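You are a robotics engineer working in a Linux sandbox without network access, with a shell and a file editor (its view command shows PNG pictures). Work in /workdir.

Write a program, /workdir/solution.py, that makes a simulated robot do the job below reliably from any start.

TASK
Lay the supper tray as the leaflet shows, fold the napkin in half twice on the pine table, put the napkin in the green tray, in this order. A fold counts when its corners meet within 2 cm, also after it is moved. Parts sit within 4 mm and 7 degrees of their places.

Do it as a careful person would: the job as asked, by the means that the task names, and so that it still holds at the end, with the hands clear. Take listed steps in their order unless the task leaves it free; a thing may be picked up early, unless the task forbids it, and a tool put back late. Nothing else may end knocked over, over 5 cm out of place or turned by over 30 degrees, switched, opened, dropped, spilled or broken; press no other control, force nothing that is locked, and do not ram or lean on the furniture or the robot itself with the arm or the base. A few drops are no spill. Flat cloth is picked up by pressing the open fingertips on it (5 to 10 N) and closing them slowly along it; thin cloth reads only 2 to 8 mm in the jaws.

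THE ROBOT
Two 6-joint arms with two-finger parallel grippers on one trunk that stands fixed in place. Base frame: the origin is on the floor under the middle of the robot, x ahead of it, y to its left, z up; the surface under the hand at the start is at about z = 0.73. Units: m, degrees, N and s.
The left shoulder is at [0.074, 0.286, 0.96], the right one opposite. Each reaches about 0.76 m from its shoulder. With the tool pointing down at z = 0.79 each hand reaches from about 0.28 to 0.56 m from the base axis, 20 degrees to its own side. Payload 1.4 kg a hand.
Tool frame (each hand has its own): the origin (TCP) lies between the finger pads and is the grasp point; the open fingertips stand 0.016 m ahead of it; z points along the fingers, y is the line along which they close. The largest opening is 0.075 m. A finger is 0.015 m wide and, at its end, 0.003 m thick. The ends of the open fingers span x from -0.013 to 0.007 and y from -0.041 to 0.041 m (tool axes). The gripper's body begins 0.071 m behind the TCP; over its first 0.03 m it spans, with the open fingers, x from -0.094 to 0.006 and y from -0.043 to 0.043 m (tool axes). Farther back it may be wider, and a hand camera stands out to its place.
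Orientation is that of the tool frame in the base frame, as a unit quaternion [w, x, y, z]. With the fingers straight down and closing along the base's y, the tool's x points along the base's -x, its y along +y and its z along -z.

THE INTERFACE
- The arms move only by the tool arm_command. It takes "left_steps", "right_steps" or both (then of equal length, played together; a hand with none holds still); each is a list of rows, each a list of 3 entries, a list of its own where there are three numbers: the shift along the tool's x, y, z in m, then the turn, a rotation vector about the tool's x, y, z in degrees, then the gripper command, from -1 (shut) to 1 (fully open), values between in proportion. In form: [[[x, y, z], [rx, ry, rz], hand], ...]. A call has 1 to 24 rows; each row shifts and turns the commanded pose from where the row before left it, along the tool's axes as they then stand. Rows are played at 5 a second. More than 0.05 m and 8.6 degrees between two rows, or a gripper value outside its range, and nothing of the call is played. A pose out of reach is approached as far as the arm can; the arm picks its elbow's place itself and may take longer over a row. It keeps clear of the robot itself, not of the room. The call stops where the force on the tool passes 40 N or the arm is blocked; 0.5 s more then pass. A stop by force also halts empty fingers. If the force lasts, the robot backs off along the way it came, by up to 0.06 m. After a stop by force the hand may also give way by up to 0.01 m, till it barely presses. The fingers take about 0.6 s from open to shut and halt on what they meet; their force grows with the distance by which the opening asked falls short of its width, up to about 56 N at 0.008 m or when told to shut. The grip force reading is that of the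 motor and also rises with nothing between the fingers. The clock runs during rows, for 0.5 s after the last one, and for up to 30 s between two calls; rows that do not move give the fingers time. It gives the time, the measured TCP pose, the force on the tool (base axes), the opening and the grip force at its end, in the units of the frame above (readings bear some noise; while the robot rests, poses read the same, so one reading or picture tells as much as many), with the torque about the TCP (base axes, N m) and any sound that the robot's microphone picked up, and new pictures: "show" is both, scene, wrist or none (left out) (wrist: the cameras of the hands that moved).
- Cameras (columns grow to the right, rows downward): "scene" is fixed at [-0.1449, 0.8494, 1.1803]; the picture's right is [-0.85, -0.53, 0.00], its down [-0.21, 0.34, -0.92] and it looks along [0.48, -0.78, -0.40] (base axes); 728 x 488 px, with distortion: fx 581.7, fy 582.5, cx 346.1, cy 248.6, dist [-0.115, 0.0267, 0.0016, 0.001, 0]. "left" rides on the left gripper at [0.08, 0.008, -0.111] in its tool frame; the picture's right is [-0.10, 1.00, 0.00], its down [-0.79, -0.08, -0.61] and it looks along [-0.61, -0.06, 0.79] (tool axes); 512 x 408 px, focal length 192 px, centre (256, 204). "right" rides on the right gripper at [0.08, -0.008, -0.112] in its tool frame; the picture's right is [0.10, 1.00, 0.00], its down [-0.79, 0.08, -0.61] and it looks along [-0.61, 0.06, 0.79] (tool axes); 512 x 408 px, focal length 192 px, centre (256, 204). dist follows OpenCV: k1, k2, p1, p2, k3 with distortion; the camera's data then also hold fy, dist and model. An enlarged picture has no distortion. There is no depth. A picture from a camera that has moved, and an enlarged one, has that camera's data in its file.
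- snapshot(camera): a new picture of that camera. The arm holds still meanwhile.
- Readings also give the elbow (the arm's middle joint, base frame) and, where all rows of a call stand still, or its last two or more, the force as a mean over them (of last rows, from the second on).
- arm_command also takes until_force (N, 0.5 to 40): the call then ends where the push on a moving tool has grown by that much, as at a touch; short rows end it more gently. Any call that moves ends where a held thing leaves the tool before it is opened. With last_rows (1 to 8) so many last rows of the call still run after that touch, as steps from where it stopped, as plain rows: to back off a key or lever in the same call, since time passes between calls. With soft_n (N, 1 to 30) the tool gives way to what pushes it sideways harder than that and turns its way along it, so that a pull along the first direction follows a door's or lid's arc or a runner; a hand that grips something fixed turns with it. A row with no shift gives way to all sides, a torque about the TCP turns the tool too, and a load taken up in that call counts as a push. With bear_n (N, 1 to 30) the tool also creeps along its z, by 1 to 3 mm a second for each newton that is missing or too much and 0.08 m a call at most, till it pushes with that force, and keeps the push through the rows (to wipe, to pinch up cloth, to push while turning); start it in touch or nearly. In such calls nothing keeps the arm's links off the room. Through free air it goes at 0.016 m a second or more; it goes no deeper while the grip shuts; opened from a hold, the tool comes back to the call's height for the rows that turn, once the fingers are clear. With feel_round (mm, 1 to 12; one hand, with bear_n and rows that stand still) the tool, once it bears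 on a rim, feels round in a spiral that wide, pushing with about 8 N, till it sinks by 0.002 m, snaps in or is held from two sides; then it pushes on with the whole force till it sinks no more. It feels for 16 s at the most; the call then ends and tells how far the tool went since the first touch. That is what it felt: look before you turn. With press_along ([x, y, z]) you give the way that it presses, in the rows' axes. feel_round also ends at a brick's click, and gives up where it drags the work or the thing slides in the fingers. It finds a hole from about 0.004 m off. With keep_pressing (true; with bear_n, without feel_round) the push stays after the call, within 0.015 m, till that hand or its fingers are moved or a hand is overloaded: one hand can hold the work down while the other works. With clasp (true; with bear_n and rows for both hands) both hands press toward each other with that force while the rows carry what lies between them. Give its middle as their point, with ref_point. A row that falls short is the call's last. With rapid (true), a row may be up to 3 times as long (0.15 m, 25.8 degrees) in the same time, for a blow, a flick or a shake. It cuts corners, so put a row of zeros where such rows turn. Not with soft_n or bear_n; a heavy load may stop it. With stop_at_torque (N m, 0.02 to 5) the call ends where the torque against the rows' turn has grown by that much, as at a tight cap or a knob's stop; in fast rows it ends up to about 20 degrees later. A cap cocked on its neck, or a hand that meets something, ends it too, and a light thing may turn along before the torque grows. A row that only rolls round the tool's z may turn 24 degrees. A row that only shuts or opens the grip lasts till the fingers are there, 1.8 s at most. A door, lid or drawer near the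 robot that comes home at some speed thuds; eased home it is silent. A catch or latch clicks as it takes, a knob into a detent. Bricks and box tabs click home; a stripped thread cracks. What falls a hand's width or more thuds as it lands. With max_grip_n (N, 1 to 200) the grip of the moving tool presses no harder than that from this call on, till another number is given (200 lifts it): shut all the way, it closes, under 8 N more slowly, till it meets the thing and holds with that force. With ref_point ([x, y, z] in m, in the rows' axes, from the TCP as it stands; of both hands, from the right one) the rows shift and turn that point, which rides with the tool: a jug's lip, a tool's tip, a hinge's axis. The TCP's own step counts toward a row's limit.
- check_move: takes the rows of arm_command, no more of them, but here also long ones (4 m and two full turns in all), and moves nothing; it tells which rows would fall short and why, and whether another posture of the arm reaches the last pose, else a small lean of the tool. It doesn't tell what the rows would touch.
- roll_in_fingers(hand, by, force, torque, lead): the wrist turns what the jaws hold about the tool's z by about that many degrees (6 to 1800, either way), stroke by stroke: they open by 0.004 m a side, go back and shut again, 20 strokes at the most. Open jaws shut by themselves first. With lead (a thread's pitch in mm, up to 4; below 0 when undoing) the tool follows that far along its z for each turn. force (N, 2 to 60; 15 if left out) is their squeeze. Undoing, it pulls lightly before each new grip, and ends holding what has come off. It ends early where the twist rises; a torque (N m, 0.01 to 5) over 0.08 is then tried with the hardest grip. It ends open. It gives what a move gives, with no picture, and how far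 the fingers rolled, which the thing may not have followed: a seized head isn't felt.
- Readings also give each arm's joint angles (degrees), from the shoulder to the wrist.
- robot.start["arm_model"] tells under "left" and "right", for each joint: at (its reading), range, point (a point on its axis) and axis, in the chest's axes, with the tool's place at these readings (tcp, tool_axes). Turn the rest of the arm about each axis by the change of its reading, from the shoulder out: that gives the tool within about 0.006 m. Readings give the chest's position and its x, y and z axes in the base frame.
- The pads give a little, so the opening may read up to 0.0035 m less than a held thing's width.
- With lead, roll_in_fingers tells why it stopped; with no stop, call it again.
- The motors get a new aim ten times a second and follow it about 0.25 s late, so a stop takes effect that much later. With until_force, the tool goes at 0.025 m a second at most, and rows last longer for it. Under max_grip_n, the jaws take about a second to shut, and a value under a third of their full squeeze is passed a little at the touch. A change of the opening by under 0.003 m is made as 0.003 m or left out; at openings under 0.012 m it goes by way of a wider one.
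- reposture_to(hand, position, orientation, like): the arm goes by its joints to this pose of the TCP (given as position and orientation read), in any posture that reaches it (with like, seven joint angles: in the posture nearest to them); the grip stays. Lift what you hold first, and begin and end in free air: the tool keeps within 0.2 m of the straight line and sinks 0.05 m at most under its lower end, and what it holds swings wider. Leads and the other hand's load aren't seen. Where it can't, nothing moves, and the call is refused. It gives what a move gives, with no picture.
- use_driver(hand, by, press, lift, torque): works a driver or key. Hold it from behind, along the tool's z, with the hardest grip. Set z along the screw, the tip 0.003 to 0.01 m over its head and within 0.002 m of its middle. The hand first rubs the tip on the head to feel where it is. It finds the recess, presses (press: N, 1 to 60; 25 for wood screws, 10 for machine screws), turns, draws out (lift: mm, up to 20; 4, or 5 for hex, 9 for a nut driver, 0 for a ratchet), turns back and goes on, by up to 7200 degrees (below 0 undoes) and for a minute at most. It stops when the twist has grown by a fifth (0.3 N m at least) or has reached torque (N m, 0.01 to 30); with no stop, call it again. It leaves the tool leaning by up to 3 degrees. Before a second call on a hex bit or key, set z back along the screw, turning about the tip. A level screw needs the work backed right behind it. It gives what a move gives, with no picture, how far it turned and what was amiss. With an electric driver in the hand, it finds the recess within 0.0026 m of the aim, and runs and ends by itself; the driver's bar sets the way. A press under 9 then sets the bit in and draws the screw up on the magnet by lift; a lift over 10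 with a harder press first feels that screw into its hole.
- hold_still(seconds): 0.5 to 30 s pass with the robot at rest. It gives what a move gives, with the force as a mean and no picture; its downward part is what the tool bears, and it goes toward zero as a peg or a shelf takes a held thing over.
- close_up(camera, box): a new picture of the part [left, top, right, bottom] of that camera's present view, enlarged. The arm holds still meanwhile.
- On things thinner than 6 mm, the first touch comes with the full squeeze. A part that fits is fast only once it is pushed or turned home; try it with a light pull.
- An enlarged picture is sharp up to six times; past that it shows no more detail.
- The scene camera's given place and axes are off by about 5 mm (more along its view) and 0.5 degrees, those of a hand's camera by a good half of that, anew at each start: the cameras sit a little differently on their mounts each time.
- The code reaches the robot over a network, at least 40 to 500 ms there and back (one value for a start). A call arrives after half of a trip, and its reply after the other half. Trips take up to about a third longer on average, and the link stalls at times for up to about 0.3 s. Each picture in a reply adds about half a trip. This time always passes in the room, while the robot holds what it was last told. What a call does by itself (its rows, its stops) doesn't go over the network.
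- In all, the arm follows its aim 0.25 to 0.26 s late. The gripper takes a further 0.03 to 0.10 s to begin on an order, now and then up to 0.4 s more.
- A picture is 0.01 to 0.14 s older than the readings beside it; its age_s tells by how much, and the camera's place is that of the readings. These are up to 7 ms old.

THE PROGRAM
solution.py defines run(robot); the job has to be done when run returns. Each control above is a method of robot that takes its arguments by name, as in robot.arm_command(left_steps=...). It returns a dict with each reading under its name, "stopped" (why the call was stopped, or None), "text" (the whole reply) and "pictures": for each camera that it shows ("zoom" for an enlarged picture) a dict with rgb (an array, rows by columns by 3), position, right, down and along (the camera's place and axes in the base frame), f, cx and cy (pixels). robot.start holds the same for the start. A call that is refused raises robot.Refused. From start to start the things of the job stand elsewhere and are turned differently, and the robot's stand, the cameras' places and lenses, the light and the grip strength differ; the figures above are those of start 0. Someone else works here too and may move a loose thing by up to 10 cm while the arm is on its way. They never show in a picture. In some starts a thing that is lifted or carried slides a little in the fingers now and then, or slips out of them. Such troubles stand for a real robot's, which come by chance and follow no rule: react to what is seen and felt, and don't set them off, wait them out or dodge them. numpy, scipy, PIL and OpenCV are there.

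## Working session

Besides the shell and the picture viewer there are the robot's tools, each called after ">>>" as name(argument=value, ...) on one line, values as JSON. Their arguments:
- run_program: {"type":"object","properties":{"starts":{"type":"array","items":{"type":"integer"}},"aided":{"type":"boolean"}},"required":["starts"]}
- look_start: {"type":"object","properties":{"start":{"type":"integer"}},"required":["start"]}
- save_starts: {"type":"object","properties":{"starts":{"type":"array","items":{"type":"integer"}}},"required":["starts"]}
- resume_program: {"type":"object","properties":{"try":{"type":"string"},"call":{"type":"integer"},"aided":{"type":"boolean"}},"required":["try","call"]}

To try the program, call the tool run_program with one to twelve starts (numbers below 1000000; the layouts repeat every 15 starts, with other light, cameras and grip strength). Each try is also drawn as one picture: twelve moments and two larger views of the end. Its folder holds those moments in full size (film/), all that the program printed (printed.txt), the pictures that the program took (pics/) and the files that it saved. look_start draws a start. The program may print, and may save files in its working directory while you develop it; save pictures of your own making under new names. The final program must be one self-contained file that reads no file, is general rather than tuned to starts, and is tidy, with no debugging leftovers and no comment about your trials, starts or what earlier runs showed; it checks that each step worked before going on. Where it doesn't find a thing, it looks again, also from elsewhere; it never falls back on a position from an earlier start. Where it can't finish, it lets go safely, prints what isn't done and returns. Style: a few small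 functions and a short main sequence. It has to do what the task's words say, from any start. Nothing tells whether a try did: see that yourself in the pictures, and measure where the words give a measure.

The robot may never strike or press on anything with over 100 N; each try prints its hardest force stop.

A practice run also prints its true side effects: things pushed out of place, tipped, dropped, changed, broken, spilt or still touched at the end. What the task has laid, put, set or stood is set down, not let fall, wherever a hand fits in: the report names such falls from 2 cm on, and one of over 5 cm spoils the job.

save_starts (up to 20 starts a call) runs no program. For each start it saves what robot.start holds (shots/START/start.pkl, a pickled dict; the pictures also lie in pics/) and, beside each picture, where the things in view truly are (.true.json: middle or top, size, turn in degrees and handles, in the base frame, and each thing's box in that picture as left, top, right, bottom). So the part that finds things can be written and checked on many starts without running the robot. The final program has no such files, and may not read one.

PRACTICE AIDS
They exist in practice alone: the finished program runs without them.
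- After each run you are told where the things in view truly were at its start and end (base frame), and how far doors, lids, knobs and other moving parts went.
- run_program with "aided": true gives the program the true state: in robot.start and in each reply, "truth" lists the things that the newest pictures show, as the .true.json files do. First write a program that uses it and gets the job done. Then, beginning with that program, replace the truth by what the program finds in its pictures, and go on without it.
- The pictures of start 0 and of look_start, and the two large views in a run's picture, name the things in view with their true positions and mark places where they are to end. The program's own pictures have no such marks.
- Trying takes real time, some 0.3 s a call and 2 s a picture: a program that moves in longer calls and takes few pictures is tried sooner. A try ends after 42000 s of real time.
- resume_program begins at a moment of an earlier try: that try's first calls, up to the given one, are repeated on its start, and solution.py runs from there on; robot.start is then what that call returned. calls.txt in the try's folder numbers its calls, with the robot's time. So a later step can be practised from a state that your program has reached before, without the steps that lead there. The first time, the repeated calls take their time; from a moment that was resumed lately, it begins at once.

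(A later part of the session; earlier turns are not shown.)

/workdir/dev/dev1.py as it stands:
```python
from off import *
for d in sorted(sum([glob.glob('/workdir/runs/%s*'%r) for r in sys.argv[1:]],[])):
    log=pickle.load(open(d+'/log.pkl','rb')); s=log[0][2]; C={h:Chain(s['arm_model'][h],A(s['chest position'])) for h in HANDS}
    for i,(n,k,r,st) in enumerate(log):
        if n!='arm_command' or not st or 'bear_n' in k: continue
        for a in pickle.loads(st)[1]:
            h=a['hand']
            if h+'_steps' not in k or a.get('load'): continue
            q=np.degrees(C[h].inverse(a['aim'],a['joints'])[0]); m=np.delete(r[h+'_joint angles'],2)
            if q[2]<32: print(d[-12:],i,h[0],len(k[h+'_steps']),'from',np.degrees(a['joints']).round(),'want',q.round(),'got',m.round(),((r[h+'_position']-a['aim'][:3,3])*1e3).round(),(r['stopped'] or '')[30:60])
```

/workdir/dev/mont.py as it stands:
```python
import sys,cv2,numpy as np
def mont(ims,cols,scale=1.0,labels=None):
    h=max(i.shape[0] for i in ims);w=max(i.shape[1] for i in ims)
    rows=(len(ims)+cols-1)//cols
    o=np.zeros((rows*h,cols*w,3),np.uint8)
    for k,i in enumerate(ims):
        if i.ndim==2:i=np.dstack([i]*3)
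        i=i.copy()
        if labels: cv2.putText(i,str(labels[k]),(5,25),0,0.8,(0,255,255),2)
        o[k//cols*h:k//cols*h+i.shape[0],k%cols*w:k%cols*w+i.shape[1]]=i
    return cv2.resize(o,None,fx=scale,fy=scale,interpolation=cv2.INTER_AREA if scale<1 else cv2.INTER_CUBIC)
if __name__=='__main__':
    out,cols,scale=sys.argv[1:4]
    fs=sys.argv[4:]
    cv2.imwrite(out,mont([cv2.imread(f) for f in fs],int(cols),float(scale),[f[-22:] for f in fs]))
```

>>> run_program(starts=[476,477,478,479,480,481,482,483,484,485,486,487])

```text
start 476: the program ran to its end; ended at 421 s after 284 calls; force stops 0; side effects: none; picture: runs/107_start476/film.png
truly, at the start (base frame, m): rice bowl middle [0.57, -0.18, 0.757], turned -69.0 degrees; relish dish middle [0.514, -0.416, 0.743], turned 4.0 degrees; tea cup middle [0.516, -0.33, 0.759], turned -162.0 degrees; long chopstick middle [0.223, 0.01, 0.747], turned 101.0 degrees; long chopstick middle [0.26, 0.017, 0.747], turned 101.0 degrees; napkin middle [0.452, 0.048, 0.73], its own corners [[0.608, -0.129, 0.731], [0.627, 0.193, 0.731], [0.305, 0.218, 0.731], [0.286, -0.104, 0.731]], 100% lying open; pine table top [0.548, -0.01, 0.73], turned 90.0 degrees; basket top [0.296, 0.334, 0.735], turned -92.0 degrees; supper tray middle [0.283, -0.285, 0.742], turned -90.0 degrees; chopstick stand middle [0.242, 0.013, 0.736], turned -79.0 degrees; green tray middle [0.296, 0.334, 0.745], turned -92.0 degrees
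truly, at the end (base frame, m): rice bowl middle [0.306, -0.207, 0.762], turned -69.0 degrees; relish dish middle [0.312, -0.302, 0.748], turned -55.0 degrees; tea cup middle [0.311, -0.379, 0.764], turned -162.0 degrees; long chopstick middle [0.222, -0.286, 0.753], turned 90.0 degrees; long chopstick middle [0.232, -0.285, 0.753], turned 90.0 degrees; napkin middle [0.291, 0.339, 0.739], its own corners [[0.363, 0.253, 0.737], [0.363, 0.255, 0.738], [0.363, 0.265, 0.739], [0.356, 0.258, 0.736]], 27% lying open; pine table top [0.548, -0.01, 0.73], turned 90.0 degrees; basket top [0.296, 0.334, 0.735], turned -92.0 degrees; chopstick stand middle [0.242, 0.013, 0.736], turned -79.0 degrees; green tray middle [0.296, 0.334, 0.745], turned -92.0 degrees; supper tray middle [0.283, -0.285, 0.742], turned -90.0 degrees

start 477: the program ran to its end; ended at 439 s after 297 calls; force stops 0; side effects: none; picture: runs/107_start477/film.png
truly, at the start (base frame, m): rice bowl middle [0.494, -0.279, 0.757], turned 98.0 degrees; relish dish middle [0.625, -0.34, 0.743], turned -23.0 degrees; tea cup middle [0.429, -0.463, 0.759], turned -127.0 degrees; long chopstick middle [0.204, -0.093, 0.747], turned 101.0 degrees; long chopstick middle [0.241, -0.086, 0.747], turned 101.0 degrees; napkin middle [0.46, -0.045, 0.733], its own corners [[0.608, -0.227, 0.731], [0.638, 0.094, 0.731], [0.33, 0.125, 0.761], [0.288, -0.188, 0.731]], 100% lying open; pine table top [0.548, -0.11, 0.73], turned 90.0 degrees; basket top [0.413, 0.203, 0.735], turned -70.0 degrees; supper tray middle [0.283, -0.385, 0.742], turned -90.0 degrees; chopstick stand middle [0.222, -0.09, 0.736], turned -79.0 degrees; green tray middle [0.413, 0.203, 0.745], turned -70.0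 degrees
truly, at the end (base frame, m): rice bowl middle [0.305, -0.307, 0.762], turned 97.0 degrees; relish dish middle [0.313, -0.403, 0.748], turned -83.0 degrees; tea cup middle [0.313, -0.479, 0.764], turned -127.0 degrees; long chopstick middle [0.222, -0.386, 0.753], turned 90.0 degrees; long chopstick middle [0.232, -0.385, 0.753], turned 90.0 degrees; napkin middle [0.409, 0.2, 0.738], its own corners [[0.511, 0.149, 0.736], [0.511, 0.151, 0.737], [0.505, 0.164, 0.739], [0.503, 0.157, 0.736]], 27% lying open; pine table top [0.548, -0.11, 0.73], turned 90.0 degrees; basket top [0.413, 0.203, 0.735], turned -70.0 degrees; chopstick stand middle [0.222, -0.09, 0.736], turned -79.0 degrees; supper tray middle [0.283, -0.385, 0.742], turned -90.0 degrees; green tray middle [0.413, 0.203, 0.745], turned -70.0 degrees

start 478: the program ran to its end; ended at 457 s after 367 calls; force stops 0; side effects: none; picture: runs/107_start478/film.png
truly, at the start (base frame, m): rice bowl middle [0.527, -0.175, 0.757], turned 95.0 degrees; relish dish middle [0.569, -0.304, 0.743], turned 71.0 degrees; tea cup middle [0.519, -0.417, 0.759], turned -30.0 degrees; long chopstick middle [0.225, 0.083, 0.747], turned 114.0 degrees; long chopstick middle [0.26, 0.098, 0.747], turned 114.0 degrees; napkin middle [0.453, 0.034, 0.731], its own corners [[0.646, -0.102, 0.731], [0.589, 0.216, 0.731], [0.271, 0.164, 0.731], [0.328, -0.147, 0.741]], 100% lying open; pine table top [0.548, -0.01, 0.73], turned 90.0 degrees; basket top [0.353, 0.321, 0.735], turned -91.0 degrees; chopstick stand middle [0.242, 0.091, 0.736], turned -66.0 degrees; supper tray middle [0.283, -0.285, 0.742], turned -90.0 degrees; green tray middle [0.353, 0.321, 0.745], turned -91.0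 degrees
truly, at the end (base frame, m): rice bowl middle [0.306, -0.207, 0.762], turned 97.0 degrees; relish dish middle [0.312, -0.303, 0.748], turned 86.0 degrees; tea cup middle [0.312, -0.379, 0.764], turned -35.0 degrees; long chopstick middle [0.223, -0.285, 0.753], turned 90.0 degrees; long chopstick middle [0.232, -0.284, 0.753], turned 90.0 degrees; napkin middle [0.356, 0.335, 0.738], its own corners [[0.437, 0.266, 0.736], [0.429, 0.237, 0.736], [0.415, 0.25, 0.743], [0.434, 0.282, 0.736]], 30% lying open; pine table top [0.548, -0.01, 0.73], turned 90.0 degrees; basket top [0.353, 0.321, 0.735], turned -91.0 degrees; chopstick stand middle [0.242, 0.091, 0.736], turned -66.0 degrees; supper tray middle [0.283, -0.285, 0.742], turned -90.0 degrees; green tray middle [0.353, 0.321, 0.745], turned -91.0 degrees
Trying the tea cup again: the tea cup is no longer there

start 479: the program ran to its end; ended at 563 s after 325 calls; force stops 0; side effects: none; picture: runs/107_start479/film.png
truly, at the start (base frame, m): rice bowl middle [0.632, -0.486, 0.757], turned 58.0 degrees; relish dish middle [0.623, -0.267, 0.743], turned 57.0 degrees; tea cup middle [0.487, -0.494, 0.759], turned -146.0 degrees; long chopstick middle [0.266, -0.039, 0.747], turned 115.0 degrees; long chopstick middle [0.301, -0.023, 0.747], turned 115.0 degrees; napkin middle [0.518, -0.054, 0.731], its own corners [[0.684, -0.222, 0.731], [0.684, 0.1, 0.731], [0.365, 0.099, 0.753], [0.362, -0.216, 0.731]], 100% lying open; pine table top [0.598, -0.11, 0.73], turned 90.0 degrees; basket top [0.373, 0.207, 0.735], turned -82.0 degrees; chopstick stand middle [0.284, -0.031, 0.736], turned -65.0 degrees; supper tray middle [0.333, -0.385, 0.742], turned -90.0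 degrees; green tray middle [0.373, 0.207, 0.745], turned -82.0 degrees
truly, at the end (base frame, m): rice bowl middle [0.355, -0.306, 0.762], turned 59.0 degrees; relish dish middle [0.364, -0.403, 0.748], turned -2.0 degrees; tea cup middle [0.363, -0.479, 0.764], turned -131.0 degrees; long chopstick middle [0.272, -0.386, 0.753], turned 90.0 degrees; long chopstick middle [0.281, -0.385, 0.753], turned 90.0 degrees; napkin middle [0.361, 0.216, 0.738], its own corners [[0.45, 0.147, 0.736], [0.451, 0.15, 0.737], [0.446, 0.156, 0.739], [0.442, 0.153, 0.736]], 27% lying open; pine table top [0.598, -0.11, 0.73], turned 90.0 degrees; basket top [0.373, 0.207, 0.735], turned -82.0 degrees; chopstick stand middle [0.284, -0.031, 0.736], turned -65.0 degrees; supper tray middle [0.333, -0.385, 0.742], turned -90.0 degrees; green tray middle [0.373, 0.207, 0.745], turned -82.0 degrees
Trying the rice bowl again: the fingers did not get round the rice bowl

start 480: the program ran to its end; ended at 402 s after 291 calls; force stops 0; side effects: none; picture: runs/107_start480/film.png
truly, at the start (base frame, m): rice bowl middle [0.555, -0.229, 0.757], turned 175.0 degrees; relish dish middle [0.62, -0.396, 0.743], turned 120.0 degrees; tea cup middle [0.498, -0.352, 0.759], turned 41.0 degrees; long chopstick middle [0.271, 0.068, 0.747], turned 75.0 degrees; long chopstick middle [0.308, 0.058, 0.747], turned 75.0 degrees; napkin middle [0.53, 0.02, 0.73], its own corners [[0.693, -0.151, 0.731], [0.698, 0.172, 0.731], [0.376, 0.184, 0.731], [0.37, -0.138, 0.731]], 100% lying open; pine table top [0.598, -0.01, 0.73], turned 90.0 degrees; basket top [0.486, 0.309, 0.735], turned -77.0 degrees; supper tray middle [0.333, -0.285, 0.742], turned -90.0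 degrees; chopstick stand middle [0.29, 0.063, 0.736], turned -105.0 degrees; green tray middle [0.486, 0.309, 0.745], turned -77.0 degrees
truly, at the end (base frame, m): rice bowl middle [0.356, -0.206, 0.762], turned 178.0 degrees; relish dish middle [0.363, -0.302, 0.748], turned -166.0 degrees; tea cup middle [0.363, -0.38, 0.764], turned 42.0 degrees; long chopstick middle [0.271, -0.285, 0.753], turned 90.0 degrees; long chopstick middle [0.282, -0.285, 0.753], turned 90.0 degrees; napkin middle [0.477, 0.316, 0.739], its own corners [[0.569, 0.256, 0.737], [0.573, 0.262, 0.737], [0.572, 0.268, 0.738], [0.564, 0.261, 0.736]], 28% lying open; pine table top [0.598, -0.01, 0.73], turned 90.0 degrees; basket top [0.486, 0.309, 0.735], turned -77.0 degrees; chopstick stand middle [0.29, 0.063, 0.736], turned -105.0 degrees; supper tray middle [0.333, -0.285, 0.742], turned -90.0 degrees; green tray middle [0.486, 0.309, 0.745], turned -77.0 degrees
Trying the rice bowl again: the rice bowl is no longer there

start 481: the program ran to its end; ended at 411 s after 294 calls; force stops 0; side effects: none; picture: runs/107_start481/film.png
truly, at the start (base frame, m): rice bowl middle [0.477, -0.196, 0.757], turned 130.0 degrees; relish dish middle [0.606, -0.365, 0.743], turned -120.0 degrees; tea cup middle [0.466, -0.363, 0.759], turned 29.0 degrees; long chopstick middle [0.221, 0.05, 0.747], turned 74.0 degrees; long chopstick middle [0.257, 0.04, 0.747], turned 74.0 degrees; napkin middle [0.42, 0.042, 0.734], its own corners [[0.575, -0.134, 0.731], [0.593, 0.187, 0.731], [0.283, 0.211, 0.759], [0.253, -0.107, 0.731]], 100% lying open; pine table top [0.548, -0.01, 0.73], turned 90.0 degrees; basket top [0.294, 0.297, 0.735], turned -102.0 degrees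; chopstick stand middle [0.239, 0.045, 0.736], turned -106.0 degrees; supper tray middle [0.283, -0.285, 0.742], turned -90.0 degrees; green tray middle [0.294, 0.297, 0.745], turned -102.0 degrees
truly, at the end (base frame, m): rice bowl middle [0.306, -0.207, 0.762], turned 131.0 degrees; relish dish middle [0.312, -0.302, 0.748], turned -165.0 degrees; tea cup middle [0.313, -0.379, 0.764], turned 29.0 degrees; long chopstick middle [0.222, -0.284, 0.753], turned 90.0 degrees; long chopstick middle [0.233, -0.284, 0.753], turned 90.0 degrees; napkin middle [0.293, 0.296, 0.739], its own corners [[0.357, 0.208, 0.736], [0.362, 0.207, 0.738], [0.365, 0.219, 0.738], [0.355, 0.215, 0.736]], 28% lying open; pine table top [0.548, -0.01, 0.73], turned 90.0 degrees; basket top [0.294, 0.297, 0.735], turned -102.0 degrees; chopstick stand middle [0.239, 0.045, 0.736], turned -106.0 degrees; green tray middle [0.294, 0.297, 0.745], turned -102.0 degrees; supper tray middle [0.283, -0.285, 0.742], turned -90.0 degrees

start 482: the program ran to its end; ended at 460 s after 296 calls; force stops 0; side effects: none; picture: runs/107_start482/film.png
truly, at the start (base frame, m): rice bowl middle [0.527, -0.211, 0.757], turned 98.0 degrees; relish dish middle [0.48, -0.416, 0.743], turned 88.0 degrees; tea cup middle [0.563, -0.382, 0.759], turned 96.0 degrees; long chopstick middle [0.27, -0.046, 0.747], turned 100.0 degrees; long chopstick middle [0.308, -0.04, 0.747], turned 100.0 degrees; napkin middle [0.457, 0.002, 0.736], its own corners [[0.628, -0.159, 0.731], [0.611, 0.164, 0.732], [0.297, 0.149, 0.75], [0.314, -0.163, 0.755]], 98% lying open; pine table top [0.598, -0.06, 0.73], turned 90.0 degrees; basket top [0.368, 0.228, 0.735], turned -87.0 degrees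; chopstick stand middle [0.289, -0.043, 0.736], turned -80.0 degrees; green tray middle [0.368, 0.228, 0.745], turned -87.0 degrees; supper tray middle [0.333, -0.335, 0.742], turned -90.0 degrees
truly, at the end (base frame, m): rice bowl middle [0.356, -0.258, 0.762], turned 98.0 degrees; relish dish middle [0.363, -0.352, 0.748], turned 89.0 degrees; tea cup middle [0.363, -0.431, 0.764], turned 96.0 degrees; long chopstick middle [0.273, -0.336, 0.753], turned 90.0 degrees; long chopstick middle [0.282, -0.336, 0.753], turned 90.0 degrees; napkin middle [0.364, 0.248, 0.738], its own corners [[0.452, 0.176, 0.736], [0.449, 0.177, 0.738], [0.442, 0.186, 0.739], [0.447, 0.185, 0.736]], 26% lying open; pine table top [0.598, -0.06, 0.73], turned 90.0 degrees; basket top [0.368, 0.228, 0.735], turned -87.0 degrees; green tray middle [0.368, 0.228, 0.745], turned -87.0 degrees; chopstick stand middle [0.289, -0.043, 0.736], turned -80.0 degrees; supper tray middle [0.333, -0.335, 0.742], turned -90.0 degrees

start 483: the program ran to its end; ended at 459 s after 284 calls; force stops 0; side effects: none; picture: runs/107_start483/film.png
truly, at the start (base frame, m): rice bowl middle [0.502, -0.192, 0.757], turned 67.0 degrees; relish dish middle [0.44, -0.312, 0.743], turned 60.0 degrees; tea cup middle [0.56, -0.415, 0.759], turned -74.0 degrees; long chopstick middle [0.233, 0.084, 0.747], turned 101.0 degrees; long chopstick middle [0.271, 0.092, 0.747], turned 101.0 degrees; napkin middle [0.417, 0.042, 0.732], its own corners [[0.544, -0.157, 0.731], [0.61, 0.159, 0.731], [0.3, 0.223, 0.751], [0.233, -0.076, 0.731]], 100% lying open; pine table top [0.548, -0.01, 0.73], turned 90.0 degrees; basket top [0.363, 0.327, 0.735], turned -92.0 degrees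; chopstick stand middle [0.252, 0.088, 0.736], turned -79.0 degrees; supper tray middle [0.283, -0.285, 0.742], turned -90.0 degrees; green tray middle [0.363, 0.327, 0.745], turned -92.0 degrees
truly, at the end (base frame, m): rice bowl middle [0.306, -0.207, 0.762], turned 60.0 degrees; relish dish middle [0.313, -0.303, 0.748], turned 60.0 degrees; tea cup middle [0.314, -0.378, 0.764], turned -73.0 degrees; long chopstick middle [0.221, -0.286, 0.753], turned 90.0 degrees; long chopstick middle [0.232, -0.285, 0.753], turned 90.0 degrees; napkin middle [0.369, 0.33, 0.738], its own corners [[0.455, 0.255, 0.737], [0.45, 0.258, 0.738], [0.444, 0.264, 0.739], [0.449, 0.262, 0.736]], 26% lying open; pine table top [0.548, -0.01, 0.73], turned 90.0 degrees; basket top [0.363, 0.327, 0.735], turned -92.0 degrees; chopstick stand middle [0.252, 0.088, 0.736], turned -79.0 degrees; supper tray middle [0.283, -0.285, 0.742], turned -90.0 degrees; green tray middle [0.363, 0.327, 0.745], turned -92.0 degrees

start 484: the program ran to its end; ended at 542 s after 373 calls; force stops 0; side effects: none; picture: runs/107_start484/film.png
truly, at the start (base frame, m): rice bowl middle [0.593, -0.245, 0.757], turned -170.0 degrees; relish dish middle [0.555, -0.375, 0.743], turned 107.0 degrees; tea cup middle [0.656, -0.368, 0.759], turned 129.0 degrees; long chopstick middle [0.318, -0.061, 0.747], turned 112.0 degrees; long chopstick middle [0.354, -0.047, 0.747], turned 112.0 degrees; napkin middle [0.572, -0.002, 0.731], its own corners [[0.726, -0.18, 0.731], [0.748, 0.142, 0.731], [0.426, 0.169, 0.735], [0.405, -0.153, 0.731]], 100% lying open; pine table top [0.648, -0.06, 0.73], turned 90.0 degrees; basket top [0.424, 0.273, 0.735], turned -80.0 degrees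; chopstick stand middle [0.336, -0.054, 0.736], turned -68.0 degrees; supper tray middle [0.383, -0.335, 0.742], turned -90.0 degrees; green tray middle [0.424, 0.273, 0.745], turned -80.0 degrees
truly, at the end (base frame, m): rice bowl middle [0.405, -0.258, 0.762], turned -167.0 degrees; relish dish middle [0.412, -0.353, 0.748], turned 107.0 degrees; tea cup middle [0.414, -0.43, 0.764], turned 131.0 degrees; long chopstick middle [0.32, -0.336, 0.753], turned 89.0 degrees; long chopstick middle [0.332, -0.336, 0.753], turned 90.0 degrees; napkin middle [0.426, 0.277, 0.738], its own corners [[0.511, 0.206, 0.736], [0.515, 0.21, 0.738], [0.514, 0.224, 0.74], [0.505, 0.216, 0.736]], 27% lying open; pine table top [0.648, -0.06, 0.73], turned 90.0 degrees; basket top [0.427, 0.268, 0.735], turned -79.0 degrees; chopstick stand middle [0.336, -0.054, 0.736], turned -68.0 degrees; supper tray middle [0.383, -0.335, 0.742], turned -90.0 degrees; green tray middle [0.427, 0.268, 0.745], turned -79.0 degrees
Trying the tea cup again: the tea cup is no longer there
Trying the first fold again: its middle line was missed

start 485: the program ran to its end; ended at 484 s after 291 calls; force stops 0; side effects: none; picture: runs/107_start485/film.png
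truly, at the start (base frame, m): rice bowl middle [0.551, -0.182, 0.757], turned -3.0 degrees; relish dish middle [0.693, -0.255, 0.743], turned -23.0 degrees; tea cup middle [0.689, -0.398, 0.759], turned 164.0 degrees; long chopstick middle [0.317, 0.026, 0.747], turned 75.0 degrees; long chopstick middle [0.354, 0.016, 0.747], turned 75.0 degrees; napkin middle [0.565, 0.021, 0.73], its own corners [[0.734, -0.143, 0.731], [0.727, 0.179, 0.731], [0.404, 0.177, 0.731], [0.412, -0.144, 0.731]], 100% lying open; pine table top [0.648, -0.01, 0.73], turned 90.0 degrees; basket top [0.406, 0.296, 0.735], turned -75.0 degrees; chopstick stand middle [0.335, 0.021, 0.736], turned -105.0 degrees; green tray middle [0.406, 0.296, 0.745], turned -75.0 degrees; supper tray middle [0.383, -0.285, 0.742], turned -90.0 degrees
truly, at the end (base frame, m): rice bowl middle [0.406, -0.207, 0.762], turned -1.0 degrees; relish dish middle [0.414, -0.303, 0.748], turned 36.0 degrees; tea cup middle [0.411, -0.379, 0.764], turned 149.0 degrees; long chopstick middle [0.332, -0.285, 0.753], turned 89.0 degrees; long chopstick middle [0.323, -0.284, 0.753], turned 90.0 degrees; napkin middle [0.394, 0.308, 0.738], its own corners [[0.493, 0.253, 0.736], [0.492, 0.254, 0.737], [0.488, 0.264, 0.739], [0.486, 0.261, 0.736]], 27% lying open; pine table top [0.648, -0.01, 0.73], turned 90.0 degrees; basket top [0.406, 0.296, 0.735], turned -75.0 degrees; chopstick stand middle [0.335, 0.021, 0.736], turned -105.0 degrees; green tray middle [0.406, 0.296, 0.745], turned -75.0 degrees; supper tray middle [0.383, -0.285, 0.742], turned -90.0 degrees

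start 486: the program ran to its end; ended at 415 s after 291 calls; force stops 0; side effects: none; picture: runs/107_start486/film.png
truly, at the start (base frame, m): rice bowl middle [0.517, -0.218, 0.757], turned -164.0 degrees; relish dish middle [0.717, -0.376, 0.743], turned 162.0 degrees; tea cup middle [0.495, -0.363, 0.759], turned 15.0 degrees; long chopstick middle [0.286, -0.032, 0.747], turned 96.0 degrees; long chopstick middle [0.324, -0.028, 0.747], turned 96.0 degrees; napkin middle [0.481, -0.026, 0.74], its own corners [[0.608, -0.142, 0.731], [0.602, 0.091, 0.731], [0.378, 0.108, 0.731], [0.386, -0.133, 0.731]], 55% lying open; pine table top [0.598, -0.06, 0.73], turned 90.0 degrees; basket top [0.439, 0.25, 0.735], turned -102.0 degrees; chopstick stand middle [0.305, -0.03, 0.736], turned -84.0 degrees; supper tray middle [0.333, -0.335, 0.742], turned -90.0 degrees; green tray middle [0.439, 0.25, 0.745], turned -102.0 degrees
truly, at the end (base frame, m): rice bowl middle [0.356, -0.257, 0.762], turned -162.0 degrees; relish dish middle [0.364, -0.352, 0.748], turned -153.0 degrees; tea cup middle [0.365, -0.429, 0.764], turned 15.0 degrees; long chopstick middle [0.271, -0.336, 0.753], turned 90.0 degrees; long chopstick middle [0.282, -0.337, 0.753], turned 90.0 degrees; napkin middle [0.435, 0.258, 0.739], its own corners [[0.495, 0.165, 0.736], [0.501, 0.168, 0.737], [0.505, 0.179, 0.739], [0.496, 0.178, 0.736]], 27% lying open; pine table top [0.598, -0.06, 0.73], turned 90.0 degrees; basket top [0.439, 0.25, 0.735], turned -102.0 degrees; chopstick stand middle [0.305, -0.03, 0.736], turned -84.0 degrees; supper tray middle [0.333, -0.335, 0.742], turned -90.0 degrees; green tray middle [0.439, 0.25, 0.745], turned -102.0 degrees

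start 487: the program ran to its end; ended at 375 s after 292 calls; force stops 0; side effects: none; picture: runs/107_start487/film.png
truly, at the start (base frame, m): rice bowl middle [0.62, -0.2, 0.757], turned -170.0 degrees; relish dish middle [0.544, -0.357, 0.743], turned 109.0 degrees; tea cup middle [0.695, -0.385, 0.759], turned 22.0 degrees; long chopstick middle [0.29, 0.008, 0.747], turned 87.0 degrees; long chopstick middle [0.328, 0.005, 0.747], turned 87.0 degrees; napkin middle [0.507, 0.036, 0.731], its own corners [[0.673, -0.132, 0.731], [0.672, 0.191, 0.731], [0.351, 0.195, 0.735], [0.35, -0.124, 0.731]], 100% lying open; pine table top [0.648, -0.01, 0.73], turned 90.0 degrees; basket top [0.482, 0.301, 0.735], turned -89.0 degrees; chopstick stand middle [0.309, 0.006, 0.736], turned -93.0 degrees; supper tray middle [0.383, -0.285, 0.742], turned -90.0 degrees; green tray middle [0.482, 0.301, 0.745], turned -89.0 degrees
truly, at the end (base frame, m): rice bowl middle [0.406, -0.206, 0.762], turned -167.0 degrees; relish dish middle [0.413, -0.302, 0.748], turned 110.0 degrees; tea cup middle [0.413, -0.379, 0.764], turned 7.0 degrees; long chopstick middle [0.322, -0.286, 0.753], turned 90.0 degrees; long chopstick middle [0.332, -0.286, 0.753], turned 90.0 degrees; napkin middle [0.48, 0.317, 0.738], its own corners [[0.565, 0.238, 0.737], [0.557, 0.239, 0.738], [0.552, 0.246, 0.739], [0.555, 0.242, 0.736]], 26% lying open; pine table top [0.648, -0.01, 0.73], turned 90.0 degrees; basket top [0.482, 0.301, 0.735], turned -89.0 degrees; chopstick stand middle [0.309, 0.007, 0.736], turned -93.0 degrees; supper tray middle [0.383, -0.285, 0.742], turned -90.0 degrees; green tray middle [0.482, 0.301, 0.745], turned -89.0 degrees
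```

```bash
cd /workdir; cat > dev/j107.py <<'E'
import numpy as np, itertools
R={476:((283,-285),(306,-207),(312,-302),(311,-379),(222,-286),(232,-285),[[363,253,737],[363,255,738],[363,265,739],[356,258,736]]),
477:((283,-385),(305,-307),(313,-403),(313,-479),(222,-386),(232,-385),[[511,149,736],[511,151,737],[505,164,739],[503,157,736]]),
478:((283,-285),(306,-207),(312,-303),(312,-379),(223,-285),(232,-284),[[437,266,736],[429,237,736],[415,250,743],[434,282,736]]),
479:((333,-385),(355,-306),(364,-403),(363,-479),(272,-386),(281,-385),[[450,147,736],[451,150,737],[446,156,739],[442,153,736]]),
480:((333,-285),(356,-206),(363,-302),(363,-380),(271,-285),(282,-285),[[569,256,737],[573,262,737],[572,268,738],[564,261,736]]),
481:((283,-285),(306,-207),(312,-302),(313,-379),(222,-284),(233,-284),[[357,208,736],[362,207,738],[365,219,738],[355,215,736]]),
482:((333,-335),(356,-258),(363,-352),(363,-431),(273,-336),(282,-336),[[452,176,736],[449,177,738],[442,186,739],[447,185,736]]),
483:((283,-285),(306,-207),(313,-303),(314,-378),(221,-286),(232,-285),[[455,255,737],[450,258,738],[444,264,739],[449,262,736]]),
484:((383,-335),(405,-258),(412,-353),(414,-430),(320,-336),(332,-336),[[511,206,736],[515,210,738],[514,224,740],[505,216,736]]),
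485:((383,-285),(406,-207),(414,-303),(411,-379),(323,-284),(332,-285),[[493,253,736],[492,254,737],[488,264,739],[486,261,736]]),
486:((333,-335),(356,-257),(364,-352),(365,-429),(271,-336),(282,-337),[[495,165,736],[501,168,737],[505,179,739],[496,178,736]]),
487:((383,-285),(406,-206),(413,-302),(413,-379),(322,-286),(332,-286),[[565,238,737],[557,239,738],[552,246,739],[555,242,736]])}
P=np.array([(22,77.5),(30,-18),(30,-94),(-61.5,0),(-50.5,0)])
for k,(t,*p,c) in R.items():
    print(k,'parts',np.linalg.norm(np.array(p)-t-P,axis=1).round(1),'corners',round(max(np.linalg.norm(np.subtract(a,b)) for a,b in itertools.combinations(c,2)),1))
E
python3 dev/j107.py; cat dev/lastp.py; ls runs/107_start478/pics | wc -l; ls runs/107_start478/pics | tail -50 | tr '\n' ' '
```

```text
476 parts [1.1 1.4 2.  1.1 0.5] corners 12.2
477 parts [0.5 0.  0.  1.1 0.5] corners 16.4
478 parts [1.1 1.  1.  1.5 1.1] corners 45.3
479 parts [1.5 1.  0.  1.1 1.5] corners 10.3
480 parts [1.8 1.  1.  0.5 0.5] corners 12.4
481 parts [1.1 1.4 0.  1.1 1.1] corners 13.7
482 parts [1.1 1.  2.  1.8 1.1] corners 14.5
483 parts [1.1 0.  1.4 1.1 0.5] corners 14.4
484 parts [0.5 1.  1.4 1.8 1.1] corners 18.7
485 parts [1.1 1.  2.  1.8 0.5] corners 12.4
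486 parts [1.1 1.4 2.  1.1 2.1] corners 17.5
487 parts [1.8 1.  0.  1.1 1.1] corners 15.4
"""lastp.py cols scale RUN_START:from:to[:cam] - montage of a run's own pictures, counted from the end"""
import sys,glob,cv2
from mont import mont
ims=[];lab=[]
for a in sys.argv[3:]:
    run,lo,hi,*cam=a.split(':'); fs=sorted(glob.glob('/workdir/runs/%s/pics/*.png'%run.replace('_','_start')))
    fs=[f for f in fs if not cam or cam[0] in f.split('_')[-1]]
    for f in fs[-int(lo):len(fs)-int(hi)]:
        im=cv2.imread(f); s=min(512/im.shape[1],408/im.shape[0]); ims.append(cv2.resize(im,None,fx=s,fy=s)); lab.append(run[4:]+' '+f.split('/')[-1][:5])
cv2.imwrite('/workdir/dev/m1.jpg',mont(ims,int(sys.argv[1]),float(sys.argv[2]),lab))
208
292_zoom.json 292_zoom.png 293_zoom.json 293_zoom.png 294_zoom.json 294_zoom.png 295_zoom.json 295_zoom.png 296_left.json 296_left.png 296_right.json 296_right.png 297_left.json 297_left.png 297_right.json 297_right.png 304_left.json 304_left.png 304_right.json 304_right.png 310_left.json 310_left.png 310_right.json 310_right.png 312_right.json 312_right.png 330_right.json 330_right.png 340_right.json 340_right.png 348_right.json 348_right.png 350_right.json 350_right.png 354_right.json 354_right.png 362_left.json 362_left.png 362_right.json 362_right.png 363_right.json 363_right.png 378_left.json 378_left.png 386_left.json 386_left.png 408_left.json 408_left.png 408_right.json 408_right.png 
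```

View /workdir/runs/107_start478/film.png

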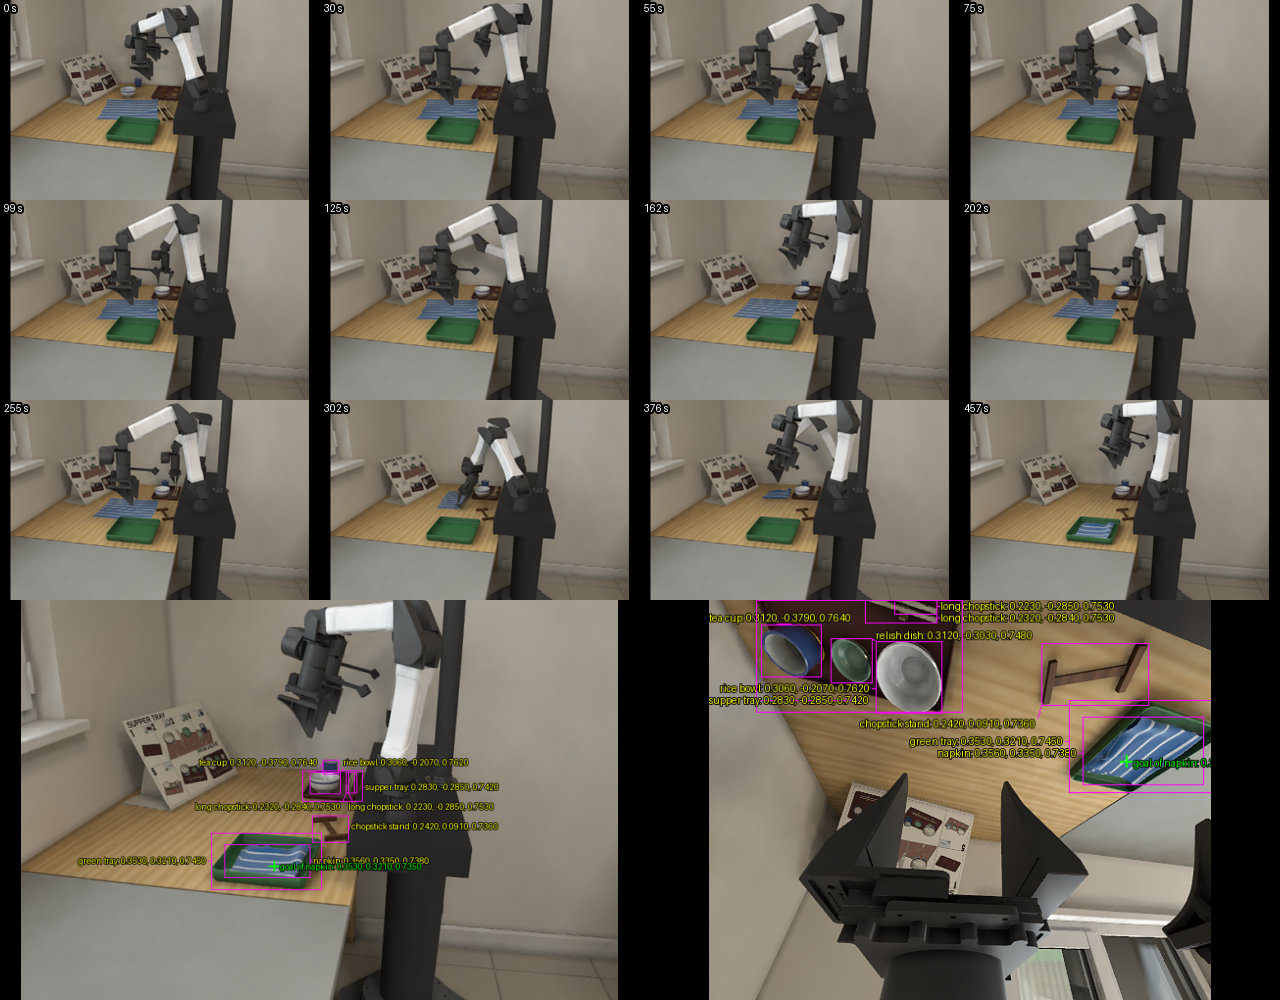

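```bash
cd /workdir/dev; python3 lastp.py 4 0.8 107_478:18:2; sed -n 296,365p ../runs/107_start478/calls.txt | tr '\n' ';'
```

```text
296 338.3 s arm_command;297 340.2 s arm_command;298 342.3 s arm_command;299 344.0 s arm_command;300 344.9 s arm_command;301 346.8 s arm_command;302 348.9 s arm_command;303 350.4 s arm_command;304 352.2 s arm_command;305 353.4 s arm_command;306 355.4 s arm_command;307 357.6 s arm_command;308 359.1 s arm_command;309 360.0 s arm_command;310 361.5 s arm_command;311 361.7 s snapshot;312 367.3 s arm_command;313 368.2 s arm_command;314 370.1 s arm_command;315 371.0 s arm_command;316 373.7 s arm_command;317 375.6 s arm_command;318 377.0 s arm_command;319 378.5 s arm_command;320 379.4 s arm_command;321 381.3 s arm_command;322 383.0 s arm_command;323 384.7 s arm_command;324 388.1 s arm_command;325 392.2 s arm_command;326 393.5 s arm_command;327 394.4 s arm_command;328 396.3 s arm_command;329 398.1 s arm_command;330 399.4 s arm_command;331 400.2 s arm_command;332 402.1 s arm_command;333 403.9 s arm_command;334 405.0 s arm_command;335 405.9 s arm_command;336 407.8 s arm_command;337 409.5 s arm_command;338 412.4 s arm_command;339 416.8 s arm_command;340 418.0 s arm_command;341 419.9 s arm_command;342 421.8 s arm_command;343 424.1 s arm_command;344 425.6 s arm_command;345 426.7 s arm_command;346 428.6 s arm_command;347 430.0 s arm_command;348 431.9 s arm_command;349 433.8 s arm_command;350 436.1 s arm_command;351 437.4 s arm_command;352 437.6 s check_move;353 442.6 s arm_command;354 442.7 s check_move;355 444.8 s arm_command;356 445.0 s check_move;357 446.7 s arm_command;358 446.9 s check_move;359 448.6 s arm_command;360 448.8 s check_move;361 449.7 s arm_command;362 451.2 s arm_command;363 451.4 s check_move;364 452.6 s arm_command;365 452.8 s check_move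;
```

View /workdir/dev/m1.jpg

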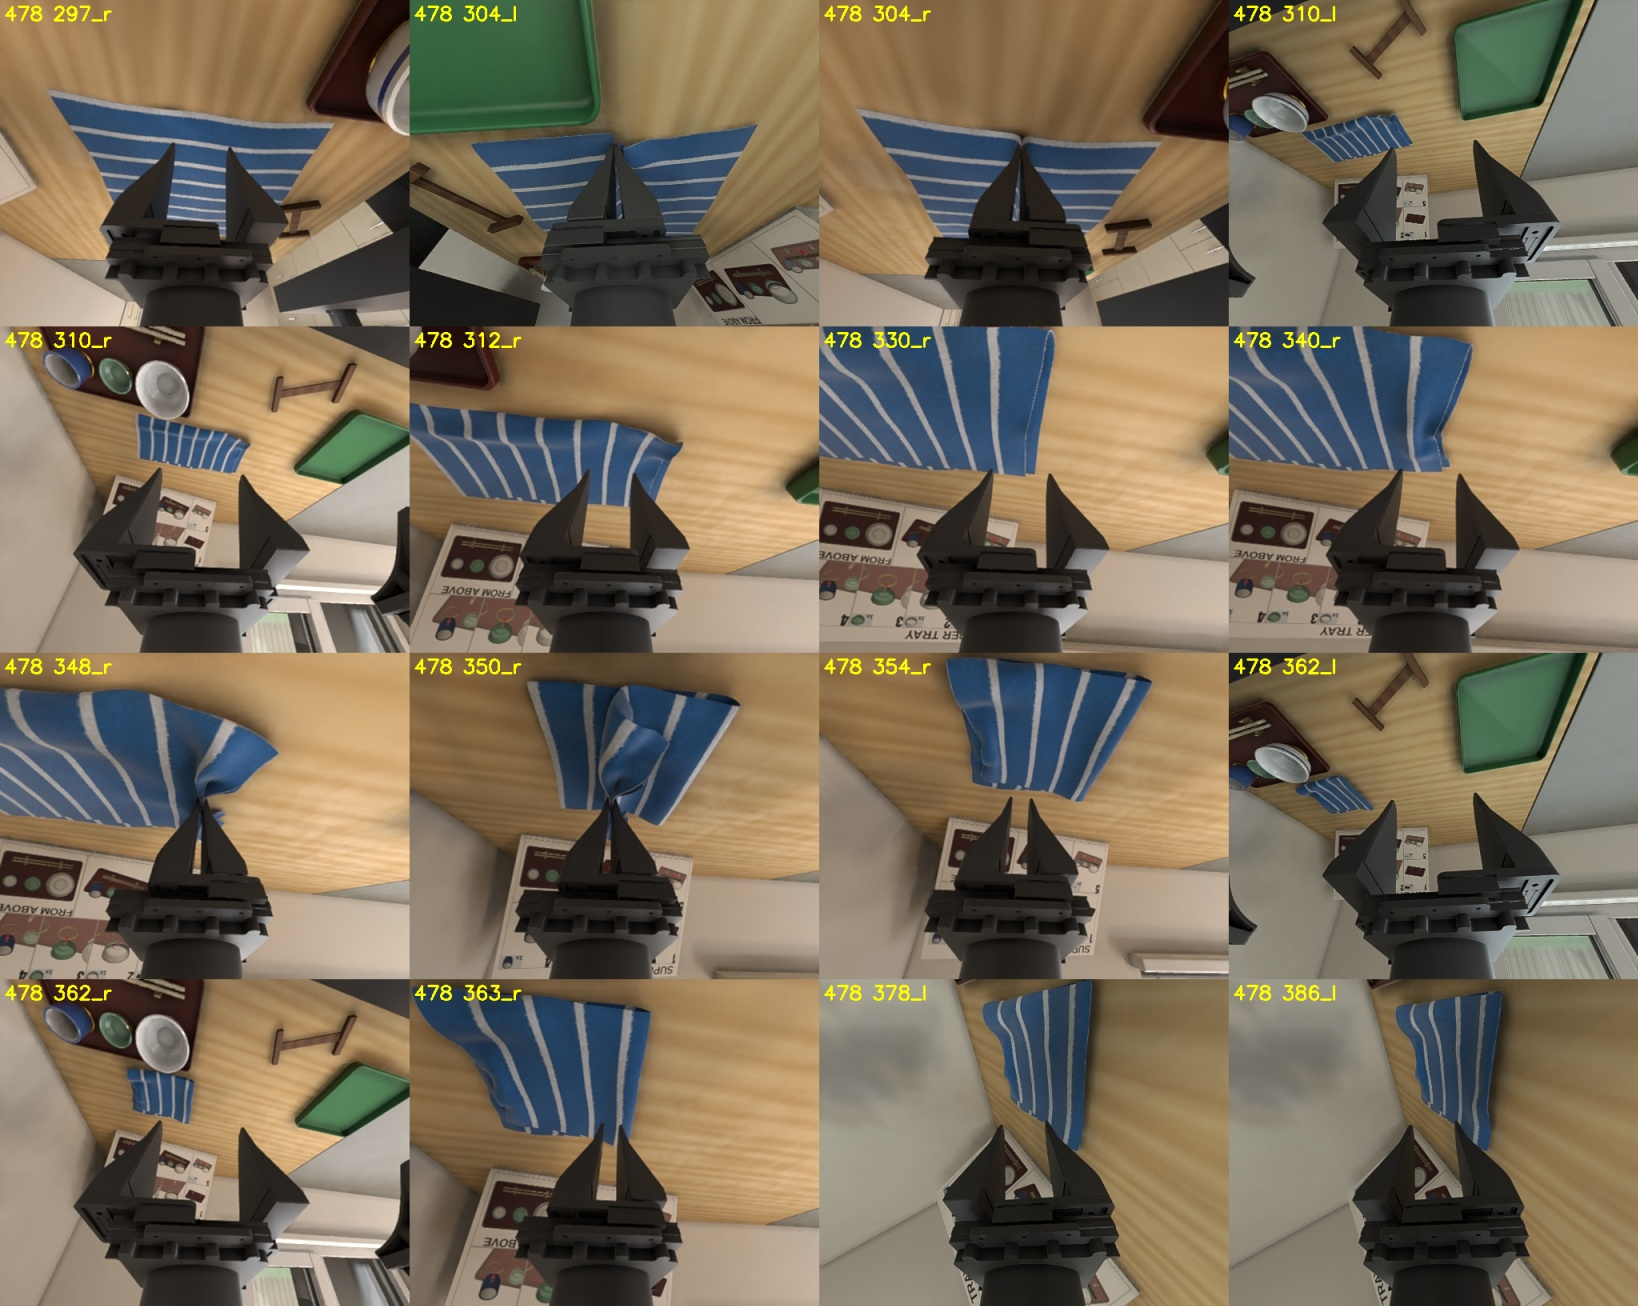

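```bash
cd /workdir; grep -n "napkin pressed" -A42 runs/106_start409/out.txt | cut -c1-190; sed -n 1,200p dev/dev1.py | grep -n "tips\|picture0\|def TRACE" 
```

```text
736:  napkin pressed [[0.671, -0.287, 0.731], [0.611, 0.028, 0.736], [0.605, 0.027, 0.736], [0.67, -0.277, 0.731]] 0.743 0.52
737-   reaching right 0 1
738-#313 t=429.7 {'show': 'wrist'}  r7 [0.523 0.012 0.798] F[-3.2, -2.8, -1.5] o=52.1 g=0
739-   NOTE end 5 3
740-#314 t=431.1 {'max_grip_n': 200}  r2 [0.538 0.025 0.782] F[-3.8, -3.5, 0.1] o=52.1 g=0
741-   NOTE above [5. 3. 4.]
742-#315 t=432.9   r6 [0.537 0.025 0.76 ] F[2.4, 0.8, 7.9] o=51.8 g=0
743-   drift press [3.8 3.7 4. ][ 0.5 -0.3  0.2]
744-#316 close_up {'camera': 'right', 'box': [126, 70, 386, 278]}
745-#317 t=435.1   r7 [0.537 0.022 0.759] F[-1.1, 0.1, 5.1] o=20.8 g=1
746-   drift ease [ 0.5  4.2 -0.1][ 0.8 -0.2  0.1]
747-#318 t=436.5   r4 [0.539 0.021 0.764] F[3.0, 3.5, -0.7] o=20.8 g=0
748-#319 close_up {'camera': 'right', 'box': [126, 70, 386, 278]}
749-#320 t=438.6   r3 [0.539 0.02  0.766] F[0.8, 0.5, 0.8] o=1.9 g=51
750-   HELD [1.9] [8.0]
751-#321 close_up {'camera': 'right', 'box': [126, 70, 386, 278]}
752-#322 snapshot {'camera': 'right'}
753-  napkin scooped [[0.669, -0.27, 0.732], [0.593, 0.04, 0.731], [0.585, 0.035, 0.735], [0.666, -0.266, 0.731]] 0.75 0.5
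754-#323 t=440.2   r2 [0.539 0.02  0.766] F[-0.9, 0.0, -0.3] o=21.9 g=0
755-#324 t=441.9   r5 [0.537 0.02  0.809] F[4.1, 2.5, 1.0] o=21.9 g=0
756-#325 t=443.5 {'show': 'wrist'}  r5 [0.53  0.02  0.803] F[1.1, 1.8, 0.2] o=52.1 g=0
757-   NOTE end 2 12
758-#326 t=444.6 {'max_grip_n': 200}  r2 [0.53  0.034 0.786] F[-2.6, -1.6, 0.5] o=52.1 g=0
759-   NOTE above [0. 0. 4.]
760-#327 t=446.8   r6 [0.528 0.035 0.76 ] F[-4.5, -2.9, 5.6] o=51.8 g=0
761-   drift press [-1.7  1.4  0.6][-0.1  0.1  0.1]
762-#328 close_up {'camera': 'right', 'box': [126, 70, 386, 278]}
763-#329 t=448.9   r7 [0.531 0.028 0.76 ] F[0.5, 2.4, 6.1] o=20.5 g=0
764-   drift ease [-0.6  2.5 -0. ][ 0.3 -0.1  0.1]
765-#330 t=450.4   r4 [0.53  0.025 0.763] F[-3.0, -2.5, 0.1] o=20.5 g=0
766-#331 close_up {'camera': 'right', 'box': [126, 70, 386, 278]}
767-#332 t=452.4   r3 [0.532 0.028 0.77 ] F[-0.3, -1.4, 0.2] o=2.2 g=51
768-   HELD [2.2] [12.3]
769-#333 close_up {'camera': 'right', 'box': [126, 70, 386, 278]}
770-#334 snapshot {'camera': 'right'}
771-  napkin scooped [[0.667, -0.259, 0.732], [0.583, 0.048, 0.733], [0.584, 0.043, 0.734], [0.663, -0.256, 0.731]] 0.758 0.49
772-#335 snapshot {'camera': 'right'}
773-   reaching right 0 1
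774-   reaching right 0 1
775-   reaching right 0 1
776-   reaching right 0 1
777-   reaching right 0 1
778-#336 t=458.4   r24 [ 0.576 -0.213  0.801] F[-0.8, 0.7, -0.1] o=2.2 g=51
```

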